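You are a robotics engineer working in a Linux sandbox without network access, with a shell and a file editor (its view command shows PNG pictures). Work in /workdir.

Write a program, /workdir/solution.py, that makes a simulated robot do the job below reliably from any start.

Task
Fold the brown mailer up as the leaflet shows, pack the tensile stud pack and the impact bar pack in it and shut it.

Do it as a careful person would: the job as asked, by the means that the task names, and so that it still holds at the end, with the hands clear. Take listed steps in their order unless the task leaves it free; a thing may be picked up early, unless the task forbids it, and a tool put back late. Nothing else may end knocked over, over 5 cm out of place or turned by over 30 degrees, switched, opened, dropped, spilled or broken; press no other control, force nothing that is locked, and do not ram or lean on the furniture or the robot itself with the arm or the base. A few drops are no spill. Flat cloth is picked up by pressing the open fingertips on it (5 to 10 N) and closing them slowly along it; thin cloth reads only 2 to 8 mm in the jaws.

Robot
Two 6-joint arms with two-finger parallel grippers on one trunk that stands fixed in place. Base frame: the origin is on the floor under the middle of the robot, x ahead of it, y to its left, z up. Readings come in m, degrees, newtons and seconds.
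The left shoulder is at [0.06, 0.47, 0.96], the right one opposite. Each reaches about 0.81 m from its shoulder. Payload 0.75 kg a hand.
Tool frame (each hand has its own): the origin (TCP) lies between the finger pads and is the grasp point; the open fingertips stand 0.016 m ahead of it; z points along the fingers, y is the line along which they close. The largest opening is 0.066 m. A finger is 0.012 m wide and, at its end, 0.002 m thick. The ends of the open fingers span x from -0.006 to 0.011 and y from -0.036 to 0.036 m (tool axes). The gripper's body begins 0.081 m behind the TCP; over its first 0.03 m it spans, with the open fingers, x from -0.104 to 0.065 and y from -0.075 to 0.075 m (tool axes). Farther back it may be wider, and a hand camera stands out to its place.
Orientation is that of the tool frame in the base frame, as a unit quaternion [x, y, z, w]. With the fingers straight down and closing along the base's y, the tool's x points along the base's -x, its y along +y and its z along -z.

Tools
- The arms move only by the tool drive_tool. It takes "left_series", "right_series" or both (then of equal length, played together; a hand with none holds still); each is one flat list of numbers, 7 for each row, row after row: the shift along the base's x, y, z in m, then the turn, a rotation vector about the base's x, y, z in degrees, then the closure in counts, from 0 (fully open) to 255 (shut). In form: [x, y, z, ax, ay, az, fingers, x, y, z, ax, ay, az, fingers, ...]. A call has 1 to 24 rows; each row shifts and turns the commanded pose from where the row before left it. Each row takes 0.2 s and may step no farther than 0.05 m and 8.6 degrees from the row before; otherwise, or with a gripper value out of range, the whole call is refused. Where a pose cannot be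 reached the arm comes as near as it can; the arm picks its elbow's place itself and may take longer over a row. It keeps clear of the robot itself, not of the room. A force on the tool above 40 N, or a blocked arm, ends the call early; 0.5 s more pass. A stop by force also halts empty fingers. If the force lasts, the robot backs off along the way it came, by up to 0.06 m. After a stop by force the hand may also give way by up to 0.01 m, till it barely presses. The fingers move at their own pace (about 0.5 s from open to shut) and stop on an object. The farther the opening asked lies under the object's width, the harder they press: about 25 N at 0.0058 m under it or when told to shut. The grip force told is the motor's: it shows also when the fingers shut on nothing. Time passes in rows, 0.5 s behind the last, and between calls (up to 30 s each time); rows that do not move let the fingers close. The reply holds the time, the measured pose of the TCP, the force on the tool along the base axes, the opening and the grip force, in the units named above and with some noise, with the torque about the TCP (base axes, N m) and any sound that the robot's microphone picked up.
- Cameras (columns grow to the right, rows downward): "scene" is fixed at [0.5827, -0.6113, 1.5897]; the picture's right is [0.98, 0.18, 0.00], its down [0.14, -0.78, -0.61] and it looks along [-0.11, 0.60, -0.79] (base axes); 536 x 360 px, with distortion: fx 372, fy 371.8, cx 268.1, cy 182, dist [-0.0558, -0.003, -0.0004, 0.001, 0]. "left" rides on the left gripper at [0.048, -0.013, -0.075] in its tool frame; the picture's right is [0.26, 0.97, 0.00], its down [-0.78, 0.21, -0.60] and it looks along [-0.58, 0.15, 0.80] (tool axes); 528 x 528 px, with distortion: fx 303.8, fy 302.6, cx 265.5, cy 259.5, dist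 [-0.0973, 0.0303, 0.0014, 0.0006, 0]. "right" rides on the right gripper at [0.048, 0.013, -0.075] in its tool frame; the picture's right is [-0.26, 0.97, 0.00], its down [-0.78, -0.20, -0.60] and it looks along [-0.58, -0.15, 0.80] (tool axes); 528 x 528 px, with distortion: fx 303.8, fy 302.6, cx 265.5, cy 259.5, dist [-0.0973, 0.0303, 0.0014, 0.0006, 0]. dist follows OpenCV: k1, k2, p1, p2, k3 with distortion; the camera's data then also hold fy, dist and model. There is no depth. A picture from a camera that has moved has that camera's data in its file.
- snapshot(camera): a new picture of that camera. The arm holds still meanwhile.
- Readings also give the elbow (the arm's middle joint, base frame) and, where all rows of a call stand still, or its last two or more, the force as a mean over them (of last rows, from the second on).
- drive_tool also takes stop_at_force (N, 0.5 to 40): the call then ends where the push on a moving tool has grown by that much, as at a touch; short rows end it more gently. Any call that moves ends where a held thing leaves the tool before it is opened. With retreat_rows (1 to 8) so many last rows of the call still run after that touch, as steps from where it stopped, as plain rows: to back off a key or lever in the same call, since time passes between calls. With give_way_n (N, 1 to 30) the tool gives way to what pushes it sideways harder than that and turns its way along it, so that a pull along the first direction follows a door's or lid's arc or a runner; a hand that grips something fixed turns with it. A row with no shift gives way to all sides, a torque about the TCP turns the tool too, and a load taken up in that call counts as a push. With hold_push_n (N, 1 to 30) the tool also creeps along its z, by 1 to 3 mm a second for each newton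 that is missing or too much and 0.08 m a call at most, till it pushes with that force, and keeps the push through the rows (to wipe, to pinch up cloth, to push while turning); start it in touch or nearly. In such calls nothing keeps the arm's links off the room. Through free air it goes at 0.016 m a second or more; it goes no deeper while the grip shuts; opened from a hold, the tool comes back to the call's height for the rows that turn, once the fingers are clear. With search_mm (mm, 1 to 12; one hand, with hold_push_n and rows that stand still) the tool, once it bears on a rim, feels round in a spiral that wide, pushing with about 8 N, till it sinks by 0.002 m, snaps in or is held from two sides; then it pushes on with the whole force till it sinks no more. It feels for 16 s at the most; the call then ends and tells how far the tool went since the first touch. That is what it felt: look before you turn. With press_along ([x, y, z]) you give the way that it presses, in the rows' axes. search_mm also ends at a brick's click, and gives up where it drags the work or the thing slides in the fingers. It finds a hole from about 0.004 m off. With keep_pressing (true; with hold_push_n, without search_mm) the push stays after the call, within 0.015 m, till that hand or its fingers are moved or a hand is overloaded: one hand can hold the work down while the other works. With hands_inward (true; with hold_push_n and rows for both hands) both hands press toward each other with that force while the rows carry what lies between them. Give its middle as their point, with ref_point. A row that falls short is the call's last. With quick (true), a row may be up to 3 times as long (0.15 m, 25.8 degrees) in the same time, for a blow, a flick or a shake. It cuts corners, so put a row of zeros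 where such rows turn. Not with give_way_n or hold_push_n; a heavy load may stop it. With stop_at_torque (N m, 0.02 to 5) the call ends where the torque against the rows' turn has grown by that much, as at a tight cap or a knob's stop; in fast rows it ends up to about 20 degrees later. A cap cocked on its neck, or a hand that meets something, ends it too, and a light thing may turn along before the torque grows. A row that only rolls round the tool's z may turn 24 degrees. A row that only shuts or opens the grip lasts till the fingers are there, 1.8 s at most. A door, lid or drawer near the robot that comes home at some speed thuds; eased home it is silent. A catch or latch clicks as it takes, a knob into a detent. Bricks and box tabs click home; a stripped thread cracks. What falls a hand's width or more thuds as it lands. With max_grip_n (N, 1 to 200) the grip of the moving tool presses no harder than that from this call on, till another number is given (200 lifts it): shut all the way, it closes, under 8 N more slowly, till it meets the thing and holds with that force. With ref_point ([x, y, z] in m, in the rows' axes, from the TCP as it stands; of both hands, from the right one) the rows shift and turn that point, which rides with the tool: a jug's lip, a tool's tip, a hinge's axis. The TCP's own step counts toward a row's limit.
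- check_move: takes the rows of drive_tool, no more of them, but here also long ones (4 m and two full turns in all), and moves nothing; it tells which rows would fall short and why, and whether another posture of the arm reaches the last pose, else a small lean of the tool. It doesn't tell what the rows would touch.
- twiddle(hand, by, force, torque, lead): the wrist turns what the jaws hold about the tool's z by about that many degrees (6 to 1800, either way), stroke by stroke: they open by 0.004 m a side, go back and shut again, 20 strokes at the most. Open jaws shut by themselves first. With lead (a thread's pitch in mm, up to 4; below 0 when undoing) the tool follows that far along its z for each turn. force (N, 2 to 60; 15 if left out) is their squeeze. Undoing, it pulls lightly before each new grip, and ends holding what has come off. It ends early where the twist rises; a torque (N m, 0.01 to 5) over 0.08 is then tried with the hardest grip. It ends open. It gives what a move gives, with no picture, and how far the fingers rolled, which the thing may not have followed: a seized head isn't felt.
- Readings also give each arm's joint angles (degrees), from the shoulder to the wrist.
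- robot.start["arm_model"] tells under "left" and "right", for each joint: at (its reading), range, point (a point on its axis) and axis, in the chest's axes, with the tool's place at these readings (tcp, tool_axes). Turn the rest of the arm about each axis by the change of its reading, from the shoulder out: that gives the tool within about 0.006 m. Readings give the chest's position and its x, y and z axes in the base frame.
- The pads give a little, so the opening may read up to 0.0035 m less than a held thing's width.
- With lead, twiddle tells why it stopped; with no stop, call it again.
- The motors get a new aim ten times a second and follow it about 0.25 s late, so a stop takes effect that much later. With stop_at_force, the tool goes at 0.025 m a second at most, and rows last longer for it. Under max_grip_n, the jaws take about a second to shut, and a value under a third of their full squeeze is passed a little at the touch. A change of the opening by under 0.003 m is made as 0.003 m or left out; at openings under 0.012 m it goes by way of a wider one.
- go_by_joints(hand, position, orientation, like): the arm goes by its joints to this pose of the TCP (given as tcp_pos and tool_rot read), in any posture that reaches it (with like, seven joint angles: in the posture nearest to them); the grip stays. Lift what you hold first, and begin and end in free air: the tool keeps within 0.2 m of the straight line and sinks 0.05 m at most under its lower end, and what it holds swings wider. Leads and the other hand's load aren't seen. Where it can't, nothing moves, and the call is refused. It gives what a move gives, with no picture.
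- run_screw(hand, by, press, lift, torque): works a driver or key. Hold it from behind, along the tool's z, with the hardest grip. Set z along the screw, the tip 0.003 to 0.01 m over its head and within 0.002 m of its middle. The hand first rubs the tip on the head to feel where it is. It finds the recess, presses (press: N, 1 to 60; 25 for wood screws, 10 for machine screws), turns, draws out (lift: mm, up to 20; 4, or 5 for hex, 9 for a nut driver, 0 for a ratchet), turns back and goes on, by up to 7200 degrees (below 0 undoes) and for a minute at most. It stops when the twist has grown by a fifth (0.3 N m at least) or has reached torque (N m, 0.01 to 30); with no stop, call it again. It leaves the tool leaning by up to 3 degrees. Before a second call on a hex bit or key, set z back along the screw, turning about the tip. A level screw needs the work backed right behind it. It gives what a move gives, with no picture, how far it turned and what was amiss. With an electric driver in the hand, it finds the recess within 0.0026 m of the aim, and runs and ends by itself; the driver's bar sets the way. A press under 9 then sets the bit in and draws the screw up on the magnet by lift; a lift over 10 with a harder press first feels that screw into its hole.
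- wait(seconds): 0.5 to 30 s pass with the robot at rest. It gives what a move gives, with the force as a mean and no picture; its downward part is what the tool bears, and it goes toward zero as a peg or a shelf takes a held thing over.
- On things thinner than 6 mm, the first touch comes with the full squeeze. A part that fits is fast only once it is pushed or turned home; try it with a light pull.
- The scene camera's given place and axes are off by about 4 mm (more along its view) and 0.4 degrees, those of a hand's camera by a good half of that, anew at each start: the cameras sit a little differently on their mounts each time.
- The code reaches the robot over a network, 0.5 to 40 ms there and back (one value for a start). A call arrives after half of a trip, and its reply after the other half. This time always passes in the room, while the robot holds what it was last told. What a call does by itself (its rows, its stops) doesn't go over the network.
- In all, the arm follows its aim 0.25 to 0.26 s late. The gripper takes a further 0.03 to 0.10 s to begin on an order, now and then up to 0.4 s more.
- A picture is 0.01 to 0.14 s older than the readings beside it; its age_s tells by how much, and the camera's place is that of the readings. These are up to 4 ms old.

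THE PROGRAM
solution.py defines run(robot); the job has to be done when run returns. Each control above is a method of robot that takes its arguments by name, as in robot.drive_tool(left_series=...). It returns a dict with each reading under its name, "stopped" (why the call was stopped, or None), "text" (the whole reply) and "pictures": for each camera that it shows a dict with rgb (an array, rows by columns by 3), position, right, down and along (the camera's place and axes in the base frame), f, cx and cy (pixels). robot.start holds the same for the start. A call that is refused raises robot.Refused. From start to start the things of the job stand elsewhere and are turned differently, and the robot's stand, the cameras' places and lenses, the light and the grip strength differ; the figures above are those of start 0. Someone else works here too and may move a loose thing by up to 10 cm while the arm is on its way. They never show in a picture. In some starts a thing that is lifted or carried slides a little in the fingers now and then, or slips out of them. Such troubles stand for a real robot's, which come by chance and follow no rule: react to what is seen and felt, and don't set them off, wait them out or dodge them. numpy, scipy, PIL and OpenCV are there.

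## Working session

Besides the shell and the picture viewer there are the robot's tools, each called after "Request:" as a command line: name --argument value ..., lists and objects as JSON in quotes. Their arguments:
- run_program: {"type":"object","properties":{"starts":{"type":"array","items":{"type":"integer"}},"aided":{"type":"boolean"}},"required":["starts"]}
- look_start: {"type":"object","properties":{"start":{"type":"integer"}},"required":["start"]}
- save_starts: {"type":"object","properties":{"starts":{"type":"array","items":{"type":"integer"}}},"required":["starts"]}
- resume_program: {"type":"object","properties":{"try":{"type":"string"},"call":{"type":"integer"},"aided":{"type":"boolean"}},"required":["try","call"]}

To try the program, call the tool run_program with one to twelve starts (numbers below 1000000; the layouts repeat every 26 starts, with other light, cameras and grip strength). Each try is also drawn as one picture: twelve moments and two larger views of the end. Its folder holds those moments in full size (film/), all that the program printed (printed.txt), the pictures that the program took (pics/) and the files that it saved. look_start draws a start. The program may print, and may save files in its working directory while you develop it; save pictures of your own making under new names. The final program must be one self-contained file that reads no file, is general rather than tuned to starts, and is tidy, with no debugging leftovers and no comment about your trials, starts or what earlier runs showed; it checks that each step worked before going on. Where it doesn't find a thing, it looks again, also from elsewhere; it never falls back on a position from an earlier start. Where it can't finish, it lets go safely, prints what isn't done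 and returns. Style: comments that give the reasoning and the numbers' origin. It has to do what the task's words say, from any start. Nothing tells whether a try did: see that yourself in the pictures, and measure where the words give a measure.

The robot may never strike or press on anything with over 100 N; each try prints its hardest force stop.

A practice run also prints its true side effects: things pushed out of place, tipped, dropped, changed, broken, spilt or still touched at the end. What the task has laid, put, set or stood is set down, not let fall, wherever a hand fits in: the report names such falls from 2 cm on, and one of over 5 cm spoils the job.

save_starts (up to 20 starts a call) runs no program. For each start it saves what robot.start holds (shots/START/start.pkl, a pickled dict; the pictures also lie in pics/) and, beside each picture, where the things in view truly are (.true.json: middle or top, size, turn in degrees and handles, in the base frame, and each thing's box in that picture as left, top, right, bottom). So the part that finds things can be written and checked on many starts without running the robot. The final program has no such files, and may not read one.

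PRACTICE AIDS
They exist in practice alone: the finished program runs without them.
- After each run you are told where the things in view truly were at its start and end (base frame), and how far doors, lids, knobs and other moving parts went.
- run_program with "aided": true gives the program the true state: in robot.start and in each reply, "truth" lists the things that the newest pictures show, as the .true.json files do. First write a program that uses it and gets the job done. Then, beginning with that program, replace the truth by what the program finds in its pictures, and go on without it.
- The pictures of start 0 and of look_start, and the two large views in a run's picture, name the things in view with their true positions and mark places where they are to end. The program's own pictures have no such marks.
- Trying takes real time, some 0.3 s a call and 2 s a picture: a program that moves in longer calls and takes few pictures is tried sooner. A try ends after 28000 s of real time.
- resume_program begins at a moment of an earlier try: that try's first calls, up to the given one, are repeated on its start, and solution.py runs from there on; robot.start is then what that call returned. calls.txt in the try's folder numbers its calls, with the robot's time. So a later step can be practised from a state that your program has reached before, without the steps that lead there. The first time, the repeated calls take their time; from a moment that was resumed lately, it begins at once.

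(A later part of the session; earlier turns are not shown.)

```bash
    # The cheap tests alone give a lower bound, so that the dear ones can stop early.
    bound = own_cost + sum(penalty(margins(cell, hand, T, avoid=(), **near)[0]) for T, near, _ in scenes)
    best, choice = np.inf, None
    for batch in np.array_split(np.argsort(bound), len(bound) // 400 + 1):
        if choice is not None and bound[batch[0]] >= min(best, 150):
            break
        found, q, _ = zip(*[margins(cell, hand, T[batch], avoid=avoid, **near, **card) for T, near, card in scenes])
        cost = own_cost[batch] + sum(map(penalty, found)) + 200 * (abs(np.diff(q, axis=0)).max(2) > 60).sum(0)
        if cost.min() < best:
            best, choice = cost.min(), batch[cost.argmin()]
    return Route(cell, waypoints, [choice] * len(waypoints), best)


# Ways round for a move through free air: their cost, how far they rise, and how far they draw in to the shoulder.
DETOURS = ((0, 0, 0), (1, 60, 0), (2, 60, 80), (2.5, 130, 40), (3, 130, 140), (4, 200, 120), (4.5, 60, 200),
           (5, 260, 200))


def joint_path(cell, hand, target, opening, speed):
    """The joint angles of the plainest way to the target that keeps clear of everything."""
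    arm = cell.arms[hand]
    chain, card = arm.chain, card_points(cell.box, cell.angles)
    first, last = arm.q_goal + arm.offset, chain.solve(target, chain.posture(target))[0]
    options = []
    for cost, rise, draw in DETOURS:
        aloft = [chain.posture(shift(EZ * rise + draw * unit((SHOULDER[hand] - T[:3, 3]) * LEVEL)) @ T)
                 for T in (arm.goal, target) if rise]
        path = [first]
        for q in (*aloft, last):
            # Joints near the shoulder count more, as they swing more of the arm.
            seconds = 1.3 * (abs(q - path[-1]) * (1.9, 1.9, 1.5, 1.2, 1.2, 1)).max() / speed
            path += list(np.linspace(path[-1], q, int(seconds / ROW_TIME) + 2)[1:])
        found = margins(cell, hand, np.array([chain.pose(q) for q in path[1:]]), opening, card)[0]
        found['body'] = np.minimum(found['body'], found.pop('finger'))
        options.append((penalty(found).max() + cost, path))
        if min(option[0] for option in options) <= cost + .5:
            break
    return min(options, key=lambda option: option[0])[1]


class Hand:
    """The moves of one hand. Points and forces are in the box frame."""

    def __init__(self, cell, name):
        self.cell, self.name, self.arm = cell, name, cell.arms[name]

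    @property
    def other(self):
        return Hand(self.cell, OTHER[self.name])

    @property
    def point(self):
        return apply(inverse(self.cell.box) @ self.arm.pose, self.arm.point)

    @property
    def aim(self):
        return apply(inverse(self.cell.box) @ self.arm.goal, self.arm.point)

    @property
    def R(self):
        return self.cell.box[:3, :3].T @ self.arm.goal[:3, :3]

    @property
    def force(self):
        return self.cell.box[:3, :3].T @ self.arm.force

    def pose_at(self, point, R=None):
        R = self.R if R is None else R
        return self.cell.box @ pose(R, point - R @ self.arm.point)

    def room_for(self, stations):
        return swept_balls(self.arm, [(station.pose, station.opening) for station in stations])

    def plan(self, waypoints, rigid=False, **options):
        route = (plan_rigid if rigid else plan_turning)(self.cell, self.name, waypoints, **options)
        need(route.cost < BLOCKED + 10 * len(route), f'there is no room for the {self.name} hand')
        return route

    def move(self, *goals, **options):
        self.cell.move({self.name: [goal if isinstance(goal, Goal) else Goal(goal) for goal in goals]}, **options)

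    def to(self, point, force=None, opening=None, speed=40, **options):
        self.move(Goal(self.pose_at(point), force, opening), speed=speed, **options)

    def follow(self, stations, speed=50, loaded=True, **options):
        self.arm.point = stations[-1].tip
        self.move(*[Goal(s.pose, s.force * loaded, s.opening) for s in stations], speed=speed, **options)

    def trace(self, stations, most, speed, load=ZERO):
        """Follows stations one by one, and learns from the joints' deflection what load their forces leave out."""
        for station in stations:
            force = station.force + load
            force = force * min(1, most / (norm(force) + 1e-9))
            self.arm.point = station.tip
            self.move(Goal(station.pose, force, station.opening), speed=speed, turn=25)
            load = force - station.force + .8 * (self.force - force)
        return load

    def travel(self, target, opening=None, speed=55.):
        """Goes to a pose through free air, by the joints, at `speed` degrees a second."""
        arm = self.arm
        if arm.adrift:
            self.cell.anchor(self.name)
        opening = arm.goal_opening if opening is None else opening
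        path = joint_path(self.cell, self.name, target, max(opening, arm.goal_opening), speed)
        arm.closure = closure_for(opening)
        rows = []
        # The last stretch slows down, so that the joints come to rest against their friction without overshooting.
        for q in path[1:-1] + [path[-2] + (path[-1] - path[-2]) * share for share in (.55, .85, 1)]:
            step = difference(arm.chain.pose(arm.q_goal), arm.chain.pose(q - arm.offset))
            count = int(max(norm(step[:3]) / 40, norm(step[3:]) / 7)) + 1
            rows += [arm.row_to_joints(row) for row in np.linspace(arm.q_goal, q - arm.offset, count + 1)[1:]]
        self.cell.drive({self.name: rows})
        arm.learn()

    def park(self):
        self.travel(PARK[self.name])

    def settle(self):
        arm = self.arm
        for _ in range(3):
            if arm.miss < 1.2:
                return
            self.cell.drive({self.name: [arm.row_to_joints(arm.q_goal)]})
            arm.stroke = arm.stroke + .3 * (arm.stroke > 0)  # any joint that was corrected counts as having moved
            arm.learn()

    def arrive(self, stations):
        self.arm.point = stations[0].tip
        self.travel(stations[0].pose, stations[0].opening)
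        if len(stations) > 1:
            self.follow(stations[1:], 80, free=True)
            self.settle()

    def leave(self, way=None):
        """Takes the push off and withdraws, along the fingers unless another way is given."""
        if self.cell.holder and self.cell.holder[0] == self.name:
            self.cell.holder = None
        way = -70 * self.R[:, 2] if way is None else vec(*way)
        self.move(Goal(self.pose_at(self.aim), ZERO), self.pose_at(self.aim + unit(way) * 15),
                  self.pose_at(self.aim + way), speed=80, free=True)

    def grip(self, opening, rows=3, **options):
        self.arm.closure = closure_for(opening)
        self.cell.drive({self.name: [self.arm.same_row()] * rows}, **options)

    def pinch(self, force=14):
        self.arm.pinching = True
        self.grip(0, 6, max_grip_n=force)
        for _ in range(3):  # the gripper is sometimes late
            if self.arm.squeeze < force * .4:
                self.grip(0)

    def release(self, opening=14):
        self.grip(opening, max_grip_n=200)
        self.arm.pinching = False


E
cat > src/d_vision.py <<'E'
# ----------------------------------------------------------------------------------------------------------------------
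# Seeing. Every thing is found by laying the edges of its model onto the edges in the pictures.
# ----------------------------------------------------------------------------------------------------------------------

class Camera:
    """A camera's place and lens and, after a snapshot, its picture."""

    def __init__(self, picture):
        axes = np.column_stack([picture['right'], picture['down'], picture['along']])
        self.pose = pose(nearest_rotation(axes), np.array(picture['position']) * 1000)
        self.size = np.array(picture['rgb'].shape[1::-1])
        self.focal, self.centre = vec(picture['f'], picture.get('fy', picture['f'])), vec(picture['cx'], picture['cy'])
        self.distortion = picture.get('dist', np.zeros(5))
        self.hand = self.q = self.image = self.clear_pixels = None
        self.blockers = np.zeros((0, 4))  # balls of the arms that may stand in the view

    @property
    def eye(self):
        return self.pose[:3, 3]

    def project(self, points):
        P = apply(inverse(self.pose), points)
        x, y = np.moveaxis(P[..., :2] / np.maximum(P[..., 2:], 1e-3), -1, 0)
        k1, k2, p1, p2, k3 = self.distortion
        r = np.minimum(x * x + y * y, 2.5)  # far outside the picture the polynomial would fold back
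        radial = 1 + k1 * r + k2 * r * r + k3 * r ** 3
        return np.stack([x * radial + 2 * p1 * x * y + p2 * (r + 2 * x * x),
                         y * radial + 2 * p2 * x * y + p1 * (r + 2 * y * y)], -1) * self.focal + self.centre

    def colours(self, pixels):
        pixels = np.float32(pixels)
        return cv2.remap(self.image, pixels[..., 0], pixels[..., 1], cv2.INTER_LINEAR, borderMode=cv2.BORDER_REPLICATE)

    def covers(self, points):
        """Which points lie in the picture, and neither behind the hand's own fingers nor under the trunk's plate."""
        pixels = self.project(points)
        seen = ((pixels > 4) & (pixels < self.size - 5)).all(-1) & ((points - self.eye) @ self.pose[:3, 2] > 20)
        if self.clear_pixels is not None:
            pixels = np.clip(pixels, 0, self.size - 1).astype(int)
            seen &= self.clear_pixels[pixels[..., 1], pixels[..., 0]] > 0
        return seen & (points[..., 0] > PLATE_EDGE - 15)

    def blocked(self, points):
        rays, balls = points - self.eye, self.blockers[:, :3] - self.eye
        length = norm(rays, axis=1)[:, None]
        along = rays @ balls.T / length
        return ((along > 0) & (along < length) & ((balls ** 2).sum(1) - along ** 2 < self.blockers[:, 3] ** 2)).any(1)


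def pixels_beside_fingers(camera, tool, opening):
    """A mask of what a hand camera's own fingers leave free, with 7 pixels to spare."""
    sections = ((17, (-1, 10.5), 3), (-12, (-13, 16), 14), (-48, (-28, 24), 28), (-75, (-28, 24), 28))  # z, x, thickness
    corners = vec(*[(x, y + opening / 2, z) for z, xs, thickness in sections for x in xs for y in (-1, thickness)])
    body = np.linspace(corners[:, None], corners[None], 9).reshape(-1, 3)
    mask = np.ones(camera.size[::-1], np.uint8)
    for sign in (1, -1):
        points = apply(tool, body * (1, sign, 1))
        local = apply(inverse(camera.pose), points)
        ahead = local[:, 2] > .5 * np.hypot(local[:, 0], local[:, 1])
        cv2.fillConvexPoly(mask, cv2.convexHull(np.int32(camera.project(points[ahead]))), 0)
    return cv2.erode(mask, np.ones((15, 15), np.uint8))


def border(outline, step, hole=False):
    """Points along a polygon's sides, each followed by its outward normal."""
    sign = np.sign(cv2.contourArea(np.float32(outline), True)) * (-1 if hole else 1)
    rows = []
    for a, b in zip(outline, np.roll(outline, -1, 0)):
        along, count = unit(b - a) * sign, max(1, round(norm(b - a) / step))
        rows += [(*(a + (b - a) * (i + .5) / count), 0, along[1], -along[0], 0) for i in range(count)]
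    return np.array(rows)


def hue(colours, tint):
    """How much of a tint (a mix of red, green and blue that is 0 for grey) colours have, whatever the light."""
    return colours @ tint / (colours.mean(-1) + 8)


class Model:
    """A thing with a pose and visible edges. Its hue is higher by about `contrast` than that of what lies round it."""
    creases = ()

    def __init__(self, T, tint, contrast):
        self.pose, self.tint, self.contrast = T, np.float32(tint), contrast
        self.angles = {}
        self.edges_seen = self.edges_met = 0  # of the silhouette, in the last fit
        self.covariance = None

    def likeness(self, inside, beyond):
        return (hue(inside, self.tint) - hue(beyond, self.tint)) / self.contrast


class Plate(Model):
    """A flat rectangle at some height over its pose."""

    def __init__(self, T, size, tint, contrast, height=0.):
        super().__init__(T, tint, contrast)
        rim = border(rectangle(size), max(2.5, size[1] / 20))
        self.points, self.normals = rim[:, :3] + EZ * height, rim[:, 3:]

    def edges(self, camera, crease=None):
        normals = self.normals @ self.pose[:3, :3].T
        count = len(normals)
        return (apply(self.pose, self.points), normals, np.cross(normals, self.pose[:3, 2]), np.ones(count, bool),
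                np.zeros((count, 0, 3)))


class Label(Plate):
    """A pack's white label: much brighter than the coloured top round it, which lacks the tint."""

    def likeness(self, inside, beyond):
        brighter = np.log((inside.min(-1) + 8) / (beyond.min(-1) + 8)) / .5
        return np.minimum(brighter, -hue(beyond, self.tint) / self.contrast)


def blank_edges():
    """Points on the rims of all panels and slots, their outward normals, and the number of their panel."""
    rims = [(border(panel.outline, 5), i) for i, panel in enumerate(PANELS.values())]
    rims += [(border(slot, 5, hole=True), 0) for slot in SLOTS]
    rows = np.vstack([np.c_[rim, np.full(len(rim), i)] for rim, i in rims])
    rows = rows[~((abs(rows[:, 0]) > 221) & (abs(abs(rows[:, 1]) - 32.5) < 15))]  # the tabs break the edge there
    return rows[:, :3], rows[:, 3:6], rows[:, 6].astype(int)


def blank_map():
    """The number of the panel at each square mm of the blank, with the origin at (350, 350)."""
    sheet = np.full((700, 700), -1, np.int32)
    for i, outline in [*enumerate(panel.outline for panel in PANELS.values()), *((-1, slot) for slot in SLOTS)]:
        cv2.fillPoly(sheet, [np.int32(np.round(outline + 350))], i)
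    return sheet


def creases_under(name):
    return [] if name == 'base' else [name] + creases_under(PANELS[name].parent)


class Mailer(Model):
    """The brown card, with its creases."""
    creases = CREASES
    EDGES, MAP = blank_edges(), blank_map()
    CARRIED = np.array([[crease in creases_under(name) for crease in CREASES] for name in PANELS])

    def __init__(self, T, angles=None):
        super().__init__(T, (1, -.5, -.5), .16)
        self.angles = dict(angles or dict.fromkeys(CREASES, 0.))
        self.unknown = []  # creases whose panels are left out for now

    def first_hits(self, T, eye, rays):
        """The nearest panel along each ray, and the multiple of the ray at which it is met."""
        origins = np.einsum('pji,pj->pi', T[:, :3, :3], eye - T[:, :3, 3])
        d = rays @ T[:, :3, :3]
        t = -origins[:, 2:] / np.where(abs(d[..., 2]) < 1e-9, 1e-9, d[..., 2])
        spots = np.clip(origins[:, None, :2] + t[..., None] * d[..., :2] + 350.5, 0, 699).astype(int)
        t = np.where((t > 0) & (self.MAP[spots[..., 1], spots[..., 0]] == np.arange(len(T))[:, None]), t, np.inf)
        return t.argmin(0), t.min(0)

    def edges(self, camera, crease=None):
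        """The visible edges, of all panels or of those that one crease carries.

        Returns their points, their outward directions square to the line of sight, their tangents, whether they are on
        the silhouette, and their motion for a degree of each crease.
        """
        T = np.array(list(panel_poses(self.angles, self.pose).values()))
        if crease:
            wanted = self.CARRIED[:, CREASES.index(crease)]
        else:
            wanted = ~self.CARRIED[:, [CREASES.index(name) for name in self.unknown]].any(1)
        points, normals, panel = (column[wanted[self.EDGES[2]]] for column in self.EDGES)
        R = T[panel, :3, :3]
        points, normals = np.einsum('nij,nj->ni', R, points) + T[panel, :3, 3], np.einsum('nij,nj->ni', R, normals)
        up, rays = R[:, :, 2], points - camera.eye
        far = norm(rays, axis=1)
        out = np.cross(np.cross(normals, up), rays)
        out *= (np.sign((out * normals).sum(1)) / (norm(out, axis=1) + 1e-9))[:, None]
        # An edge shows if a ray just inside it meets its own panel, and one just outside meets nothing, or card that
        # lies no nearer and is not simply the same surface going on.
        aside = out * np.maximum(3, 2.5 * far / camera.focal[0])[:, None]
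        inner, inner_depth = self.first_hits(T, camera.eye, rays - aside)
        outer, outer_depth = self.first_hits(T, camera.eye, rays + aside)
        silhouette, behind = np.isinf(outer_depth), (outer_depth - 1) * far
        flush = (abs((T[outer, :3, 2] * up).sum(1)) > .94) & (behind < 12)
        shows = (inner == panel) & np.isfinite(inner_depth) & (silhouette | ((behind > -6) & ~flush))
        points = (points + up * np.sign((out * up).sum(1))[:, None] * SKIN)[shows]
        axes = np.einsum('hij,hj->hi', T[1:, :3, :3], [PANELS[name].axis for name in CREASES])
        anchors = np.array([apply(t, PANELS[name].crease) for t, name in zip(T[1:], CREASES)])
        motion = np.cross(axes, points[:, None] - anchors) * np.radians(1. * self.CARRIED[panel[shows]])[..., None]
        return points, out[shows], np.cross(out[shows], points - camera.eye), silhouette[shows], motion


# Edge points in a picture: pixel, outward direction, on the silhouette?, and pixels outward per unit of each parameter.
Sights = namedtuple('Sights', 'pixels normals silhouette jacobian')


def sights(model, camera, crease=None):
    edges = model.edges(camera, crease)
    seen = camera.covers(edges[0]) & ~camera.blocked(edges[0])
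    if not seen.any():
        return None
    points, out, tangents, silhouette, motion = (column[seen] for column in edges)
    pixels = camera.project(points)
    G = np.stack([camera.project(points + axis) - pixels for axis in np.eye(3)], 1)
    along = np.einsum('ni,nij->nj', tangents, G)
    normals = along[:, ::-1] * (1, -1) / (norm(along, axis=1)[:, None] + 1e-9)
    normals *= np.sign(np.einsum('ni,nij,nj->n', out, G, normals))[:, None]
    gain = np.einsum('nij,nj->ni', G, normals)
    turning = np.radians(np.cross(points - model.pose[:3, 3], gain))
    return Sights(pixels, normals, silhouette, np.c_[gain, turning, np.einsum('nhi,ni->nh', motion, gain)])


def profiles(model, camera, seen, span):
    """Looks across each edge in half pixels, `span` pixels either way.

    Returns the offsets, how much each place is like the edge (0 to 1), and how steep the picture is there. The
    silhouette is told by its hue; card in front of card only by its shading.
    """
    offsets = np.arange(-span - 2.5, span + 2.51, .5)
    colours = camera.colours(seen.pixels[:, None] + offsets[:, None] * seen.normals[:, None])
    light, tint = colours.mean(2) + 8, colours @ model.tint
    hues, silhouette = tint / light, seen.silhouette[:, None]
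    shaded = abs(np.log(light[:, 1:-9] / light[:, 9:-1])) / .2 * (np.minimum(hues[:, :-10], hues[:, 10:]) > .08)
    like = np.where(silhouette, (hues[:, :-10] - hues[:, 10:]) / model.contrast, shaded)
    steep = np.where(silhouette, tint[:, 4:-6] - tint[:, 6:-4], abs(light[:, 4:-6] - light[:, 6:-4]))
    return offsets[5:-5], np.clip(like, 0, 1), steep / np.maximum(light[:, :-10], light[:, 10:])


def match_edges(model, camera, span):
    """For each edge point in view: its jacobian, whether it is on the silhouette, was found, and how far out."""
    seen = sights(model, camera)
    if seen is None:
        return None
    offsets, like, steep = profiles(model, camera, seen, span)
    strength = steep * (like > .5)
    best, each = (strength * (1 - .5 * (offsets / span) ** 2)).argmax(1), np.arange(len(steep))
    peak = np.clip(best, 1, len(offsets) - 2)
    a, b, c = (steep[each, peak + k] for k in (-1, 0, 1))
    fraction = np.clip((a - c) / (2 * (a - 2 * b + c) - 1e-9), -1, 1)  # the top of a parabola through them
    return seen.jacobian, seen.silhouette, strength[each, best] > 0, offsets[peak] + .5 * fraction


def fit(model, cameras, spread, spans, creases=None):
    """Moves the model onto the edges in the pictures, and returns the share of its silhouette that is met.

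    `spread` is the doubt about its three shifts and three turns, and `creases` that about each crease. Each round
    seeks the edges within the next of `spans` (pixels) and solves a least-squares problem that discounts outliers.
    """
    doubt = np.r_[spread, [(creases or {}).get(name, 1e-3) for name in model.creases]] + 1e-3
    moved = np.zeros(len(doubt))
    for span in spans:
        matches = list(filter(None, (match_edges(model, camera, span) for camera in cameras)))
        if not matches:
            model.edges_seen = model.edges_met = 0
            return 0.
        J, silhouette, found, offset = map(np.concatenate, zip(*matches))
        trust = found * np.where(silhouette, 1, .4) / max(1, span / 4) ** 2 / 4
        step = np.zeros(len(doubt))
        for k in range(6):
            weighted = J.T * trust / (1 + ((offset - J @ step) / max(.6, span / (2 + k))) ** 2)
            information = weighted @ J + np.diag(doubt ** -2)
            step = np.linalg.solve(information, weighted @ offset - moved / doubt ** 2)
        moved += step
        model.pose = pose(rot(step[3:6]) @ model.pose[:3, :3], model.pose[:3, 3] + step[:3])
        model.angles.update({name: model.angles[name] + turn for name, turn in zip(model.creases, step[6:])})
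        model.covariance = np.linalg.inv(information)
        model.edges_seen, model.edges_met = silhouette.sum(), (silhouette & found & (abs(offset - J @ step) < 1.5)).sum()
    return model.edges_met / max(model.edges_seen, 20)


def sliding(mm, degrees=3.):
    """The doubt about the pose of a thing that lies flat."""
    return mm, mm, 0, 0, 0, degrees


def support(mailer, cameras, crease, span=1.):
    """How well the pictures bear out the panels that a crease carries.

    An edge that isn't there counts against them, and more so if there isn't even card where they should be. The scene
    camera counts less, since at its resolution any edge has others close by.
    """
    total = 0.
    for camera in cameras:
        seen = sights(mailer, camera, crease)
        if seen:
            _, like, steep = profiles(mailer, camera, seen, span)
            edge = np.minimum(like, np.clip(steep / np.where(seen.silhouette, .035, .04)[:, None], 0, 1)).max(1)
            bare = hue(camera.colours((seen.pixels - 3 * seen.normals)[None])[0], mailer.tint) < .05
            total += (edge - .4 - 1.2 * bare).sum() * (1 if camera.hand else .4)
    return total


def scan_crease(mailer, cameras, crease, low, high, step=2.):
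    """Sets a crease to the angle that is borne out best, leaning slightly to the one expected."""
    expected = mailer.angles[crease]

    def score(angle):
        mailer.angles[crease] = angle
        return support(mailer, cameras, crease) - ((angle - expected) / 25) ** 2

    mailer.angles[crease] = max(np.arange(low, high + .1, step), key=score)


def silhouette_scores(model, camera, T, margin, samples):
    """How well the model's present silhouette fits the picture at each pose T, from -0.5 to 1."""
    points, out, _, silhouette, _ = model.edges(camera)
    i = np.flatnonzero(silhouette)
    i = i[np.linspace(0, len(i) - 1, min(samples, len(i))).astype(int)]
    pairs = apply(inverse(model.pose), np.r_[points[i] - out[i] * margin, points[i] + out[i] * margin])
    scores = []
    for batch in np.array_split(T, len(T) // 1500 + 1):
        placed = pairs @ np.swapaxes(batch[:, :3, :3], 1, 2) + batch[:, None, :3, 3]
        inside, beyond = np.split(camera.colours(camera.project(placed)), 2, axis=1)
        seen = np.logical_and(*np.split(camera.covers(placed), 2, axis=1))
        scores.append((np.clip(model.likeness(inside, beyond), -.5, 1) * seen).mean(1))
    return np.concatenate(scores)


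def search(model, camera, places, margin, samples=160):
    """Puts the model at the best of these places (rows of x, y, yaw), and returns its score there."""
    T = poses(spin(EZ, places[:, 2]), places * LEVEL + model.pose[:3, 3] * EZ)
    scores = silhouette_scores(model, camera, T, margin, samples)
    model.pose = T[scores.argmax()]
    return scores.max()


def place_of(T):
    return vec(*T[:2, 3], yaw_of(T))


def places_near(T, mm, mm_step, degrees, degree_step):
    return grid((-mm, mm + .1, mm_step), (-mm, mm + .1, mm_step), (-degrees, degrees + .1, degree_step)) + place_of(T)


E
cat > src/e_looking.py <<'E'
# ----------------------------------------------------------------------------------------------------------------------
# Looking at the mailer
# ----------------------------------------------------------------------------------------------------------------------

VIEW_TURNS = downward_turns(66, 11, 30)
STILL = .5  # seconds for the arm to come to rest, since a picture is older than its readings


def view_poses(cell, hand, target, distances, clearance):
    """Tool poses that show the target in the upper part of the picture, beyond the fingers; with joints and cost."""
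    mount = cell.arms[hand].camera_mount
    T = np.concatenate([Waypoint(target, VIEW_TURNS, tip=apply(mount, unit((0, -.3, 1)) * d)).T for d in distances])
    T = T[T[:, 2, 3] > cell.box[2, 3] + clearance]
    found, q, kept = margins(cell, hand, T, OPEN, card_points(cell.box, cell.angles), rank=np.zeros(len(T)))
    found['body'] = np.minimum(found['body'], found['finger']) - 20  # the card may not be quite where it is thought
    return T[kept], q, penalty(found)


def doubt_after(cell, camera, focus):
    """How uncertain a view would leave the mailer's pose and the creases in focus."""
    seen = sights(Mailer(cell.box, cell.angles), camera)
    if seen is None:
        return 99.
    J = seen.jacobian[:, [0, 1, 5] + [6 + CREASES.index(name) for name in focus]]
    information = (J.T * np.where(seen.silhouette, 1, .2) / 9) @ J + np.eye(J.shape[1]) / 25
    good_enough, weight = np.r_[.3, .3, .05, [.5] * len(focus)], np.r_[1, 1, 1, [3] * len(focus)]
    return np.log1p(np.diag(np.linalg.inv(information)) / good_enough) @ weight


def go_to_lookout(cell, hand, focus):
    """Of a dozen handy views from the hand's own side, takes the one that tells most."""
    arm = cell.arms[hand]
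    T, q, cost = view_poses(cell, hand, apply(cell.box, (0, 25, 35)), (300, 370), 110)
    cost = cost + norm((T - PARK[hand])[:, :3, 3], axis=1) / 40 + (abs(q - arm.q_goal) * (1, 1, 1, 1, 1, .7)).max(1) / 50
    eyes, rank, options = (T @ arm.camera_mount)[:, :3, 3], cost.copy(), []
    for _ in range(12):
        i = rank.argmin()
        options.append((cost[i] + doubt_after(cell, cell.hand_camera(hand, T[i]), focus), i))
        rank[norm(eyes - eyes[i], axis=1) < 50] += 3
        rank[i] = np.inf
    Hand(cell, hand).travel(T[min(options)[1]], OPEN)


def track(mailer, cameras, ranges, doubts, either=()):
    """Fits the mailer: first the panels whose creases are about known, then the others one by one, then all."""
    mailer.unknown = [name for state in either or [ranges] for name in state]
    fit(mailer, cameras, sliding(10, 10 / 3), (9, 6, 4, 3), doubts)
    mailer.unknown = []

    def borne_out(state):
        mailer.angles.update(state)
        return support(mailer, cameras, next(iter(state)), 2.5)

    if either:
        state = max(either, key=borne_out)
        mailer.angles.update(state)
        if state is not either[0]:  # a side wall that has sprung open: its narrow top is too small to be scanned
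            outer, _, inner = state
            ranges = {**ranges, **{name: (state[name] - 24, state[name] + 24) for name in (outer, inner)}}
    for name in CREASES:
        if name in ranges:
            scan_crease(mailer, cameras, name, *ranges[name])
    return fit(mailer, cameras, sliding(3, 1), (4, 3, 2, 2), {**doubts, **dict.fromkeys(ranges, 5.)})


def look(cell, ranges=None, hands=HANDS, move=True, slack=0, focus=(), doubts=None, either=()):
    """Brings the mailer's pose and creases up to date from new pictures.

    ranges   the creases that may have changed, each with (lowest, highest[, step]) of its angle
    slack    how far the mailer may have slid, if by more than a few mm
    either   the states that a double wall may be in, the hoped-for one first
    """
    ranges = ranges or {}
    if move:
        for hand in hands:
            go_to_lookout(cell, hand, [*ranges, *focus])
    cell.wait(STILL)
    cameras = [cell.snapshot(name) for name in (*hands, 'scene')]
    locked = [name for side in SIDES if side.hand in cell.latched for name in side.ears + side.walls]
    doubts = {**{name: 2. for name in CREASES if name not in locked}, **(doubts or {})}
    mailer = Mailer(cell.box, cell.angles)
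    if slack:
        search(mailer, cameras[-1], places_near(cell.box, slack, 6, slack * .6, 3), 6)
    options = [(track(mailer, cameras, ranges, doubts, either), mailer)]
    if options[0][0] < .68:  # a good fit meets over 0.8 of the silhouette
        # Someone may have moved the mailer, or a wall that isn't locked yet may have fallen back.
        moved = Mailer(cell.box, cell.angles)
        search(moved, cameras[-1], places_near(cell.box, 130, 8, 48, 4), 7)
        wide = {name: (min(angle, 0) - 24, 100, 3) for name, angle in cell.angles.items()
                if angle > 4 or name in ranges or name == 'lid'}
        wide.update({name: span for name, span in ranges.items() if span[1] > 100})
        for fallen in [Mailer(T, cell.angles) for T in (cell.box, moved.pose) if not cell.latched]:
            options.append((track(fallen, cameras, wide, doubts) - .05, fallen))
        options.append((track(moved, cameras, ranges, doubts, either), moved))
    mailer = max(options, key=lambda option: option[0])[1]
    cell.box, cell.angles = mailer.pose, mailer.angles


def glance(cell, hand):
    """Makes sure, just before a touch, that the mailer still lies where it was seen."""
    mailer = Mailer(cell.box, cell.angles)
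    cameras = [cell.snapshot(hand), cell.snapshot('scene')]
    share = fit(mailer, cameras, sliding(4, 1.5), (5, 3, 2), dict.fromkeys(CREASES, 1.))
    moved = difference(cell.box, mailer.pose)
    need(mailer.edges_seen < 40 or (share > .3 and norm(moved[:2]) < 5 and abs(moved[5]) < 2.5), 'the mailer has moved')


# ----------------------------------------------------------------------------------------------------------------------
# The first survey. The hands truly are some mm and degrees from their readings, which is too much for 2.8 mm card.
# ----------------------------------------------------------------------------------------------------------------------

BOARD_RISE = 6.6  # from the blank's mid-plane up to the board's top


def board_model(T):
    return Plate(T, BOARD_SIZE, (.6, .4, -1), .16)


def find_blank(cell, camera):
    """Seeks the flat blank wherever both hands could work on it."""
    blank = Mailer(cell.lying_at(330, 100, -45))
    if search(blank, camera, grid((190, 480, 11), (-60, 330, 11), (-130, 50, 4)), 9) < .4:
        return None
    return blank.pose if fit(blank, [camera], sliding(20), (5, 3, 2, 2)) > .4 else None


def find_surroundings(cell, camera):
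    """The green mat lies under the blank and gives the bench's edges; the board with the packs lies to its right."""
    z = cell.box[2, 3]
    mat = Plate(shift(EZ * (z - SKIN)), MAT_SIZE, (-.5, 1, -.5), .12)
    search(mat, camera, places_near(upright(cell.box[:3, 3], -45), 200, 10, 0, 1), 9, 80)  # the bench runs diagonally
    search(mat, camera, places_near(mat.pose, 20, 5, 15, 3), 7, 80)
    fit(mat, [camera], sliding(20), (4, 3, 2))
    board = board_model(shift(EZ * (z + BOARD_RISE)))
    places = grid((270, 490, 8), (-190, 90, 8), (0, 180, 6))
    places[:, :2] = apply(mat.pose, places * LEVEL)[:, :2]
    search(board, camera, places, 8, 60)
    fit(board, [camera], sliding(20), (4, 3, 2))
    cell.mat, cell.board = mat.pose, board.pose


def check_board(cell, camera):
    """The board is loose, so its place is checked whenever a camera has enough of it in view."""
    board = board_model(cell.board)
    share = fit(board, [camera], sliding(8), (12, 8, 5, 3, 2))
    if board.edges_seen < 40:
        return
    if share < .5 and search(board, camera, places_near(cell.board, 120, 6, 36, 4), 6, 60) > .45:
        share = fit(board, [camera], sliding(8), (8, 5, 3, 2))
    if share > .6 and np.diag(board.covariance)[:2].max() < 1:
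        cell.board = board.pose


def calibration_poses(cell, hand):
    """Nine views of the blank that differ as much as they can in the joints' angles, in a handy order."""
    arm = cell.arms[hand]
    T, q, cost = view_poses(cell, hand, apply(cell.box, (-30 if hand == 'left' else 30, 30, 0)), (200, 260, 320), 65)
    rays = (T @ arm.camera_mount - cell.box)[:, :3, 3]
    # Postures like those of the work, steep enough views, and none from over the trunk's plate.
    cost = (cost + (outside(abs(q[:, 3]), high=100) + outside(q[:, 2], 0, 138) + outside(q[:, 1], -12, 99)) / 3
            + outside(rays[:, 2] / norm(rays, axis=1), .45) * 50 + outside(T[:, 0, 3], PLATE_EDGE + 10) / 5)
    T, q = T[cost < cost.min() + 3], q[cost < cost.min() + 3]
    scaled = q / (25, 20, 25, 40, 30, 80)
    novelty, chosen = norm(scaled - scaled.mean(0), axis=1), []
    while len(chosen) < 9 and novelty.max() > 0:
        i = novelty.argmax()
        seen, apart = sights(Mailer(cell.box), cell.hand_camera(hand, T[i])), norm(scaled - scaled[i], axis=1)
        if seen and len(seen.pixels) > 130:
            chosen.append(i)
            novelty = np.minimum(novelty, apart)
        else:
            novelty[apart < .4] = 0
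    here = arm.q_goal
    while chosen:
        i = chosen.pop(abs(q[chosen] - here).max(1).argmin())
        here = q[i]
        yield T[i]


def sight_blank(camera, box):
    """The blank as it appears to a camera whose aim is known only to about ten degrees; None if it isn't found."""
    turns = grid((-10.5, 11, 1.5), (-10.5, 11, 1.5), (-12, 13, 3))
    R = rot(turns @ camera.pose[:3, :3].T)
    T = poses(R @ box[:3, :3], camera.eye + R @ (box[:3, 3] - camera.eye))
    scores = silhouette_scores(Mailer(box), camera, T, 8, 140)
    for _ in range(4):
        best = scores.argmax()
        blank = Mailer(T[best])
        if fit(blank, [camera], (20, 20, 20, 4, 4, 4), (18, 12, 9, 6, 4, 3, 2, 2)) > .7 and blank.edges_met > 60:
            return blank
        scores[(abs(turns - turns[best]) < (3.1, 3.1, 6.1)).all(1)] = -1
    return None


def gather_views(cell):
    views = []
    for name in HANDS:
        hand = Hand(cell, name)
        for T in calibration_poses(cell, name):
            if attempt(hand.travel, T, OPEN, 60):
                cell.wait(STILL)
                camera = cell.snapshot(name)
                views.append((camera, sight_blank(camera, cell.box)))
        hand.travel(PARK[name], OPEN, 60)
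    return [(camera, blank) for camera, blank in views if blank]


# How far an arm may be off, by the robot's description: six joint offsets, the camera's shift and turn on its mount,
# and the shift and tilt of the arm's stand. Then the same for the blank's x, y, z and yaw.
ARM_DOUBT = vec(1, 1, 1, 3, 3, 3, 2.5, 2.5, 2.5, .25, .25, .25, 4, 4, 3, .35, .35)
BLANK_DOUBT = vec(30, 30, 10, 3)


def calibrate(arms, views, box):
    """Each arm's (joint offsets, camera mount, stand) and the blank's pose that agree best; and each view's misfit."""
    floor = np.diag([.4, .4, .4, .1, .1, .1]) ** 2  # play in the joints, which no picture removes
    weights = [np.linalg.inv(np.linalg.cholesky(blank.covariance[:6, :6] + floor)) for _, blank in views]
    doubt = np.r_[ARM_DOUBT, ARM_DOUBT, BLANK_DOUBT]

    def unpack(x):
        fitted = {hand: (v[:6], pose(rot(v[9:12]), v[6:9]) @ arms[hand].camera_mount,
                         shift(v[12:15]) @ about(SHOULDER[hand], (*v[15:], 0)))
                  for hand, v in zip(HANDS, np.split(x[:-4], 2))}
        return fitted, pose(rot(EZ * x[-1]) @ box[:3, :3], box[:3, 3] + x[-4:-1])

    def misfits(x):
        fitted, true_box = unpack(x)
        rows = []
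        for (camera, blank), weight in zip(views, weights):
            offset, mount, stand = fitted[camera.hand]
            true_camera = stand @ arms[camera.hand].nominal.pose(camera.q + offset) @ mount
            rows.append(weight @ difference(blank.pose, camera.pose @ inverse(true_camera) @ true_box))
        return np.array(rows)

    x = least_squares(lambda x: np.r_[misfits(x).ravel(), x / doubt], 0 * doubt, loss='soft_l1', f_scale=2.).x
    return *unpack(x), norm(misfits(x), axis=1)


def survey(cell):
    """Finds the blank, the mat and the board, and calibrates both arms and the scene camera against the blank."""
    for hand in HANDS:
        cell.anchor(hand)
    for k in range(4):
        # Each further try takes the arms farther out of the scene camera's view.
        cell.move({hand: [Goal(shift((-15 * k, 0, 20 * k)) @ PARK[hand])] for hand in HANDS}, free=True)
        camera = cell.snapshot('scene')
        box = find_blank(cell, camera)
        if box is None:
            continue
        cell.box = box
        find_surroundings(cell, camera)
        views = gather_views(cell)
        camera, blank = cell.snapshot('scene'), Mailer(box)
        unmoved = fit(blank, [camera], sliding(3, 1), (3, 2)) > .4 and distance(blank.pose, box) < 3
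        if unmoved and all(sum(view.hand == hand for view, _ in views) > 5 for hand in HANDS):
            break
    else:
        raise Setback('the flat mailer was not found')
    fitted, box, misfit = calibrate(cell.arms, views, box)
    if misfit.max() > 6:  # standard deviations
        fitted, box, _ = calibrate(cell.arms, [view for view, error in zip(views, misfit) if error < 6], box)
    for hand, arm in cell.arms.items():
        arm.offset, arm.camera_mount, stand = fitted[hand]
        arm.chain = arm.nominal.moved(stand)
    cell.box = box
    fit(blank, [camera], (10, 10, 10, .4, .4, 1), (3, 2, 2))
    cell.scene_correction = box @ inverse(blank.pose)
    camera.pose = cell.scene_correction @ camera.pose
    find_surroundings(cell, camera)


E
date
```

```text
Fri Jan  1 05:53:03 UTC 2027
```

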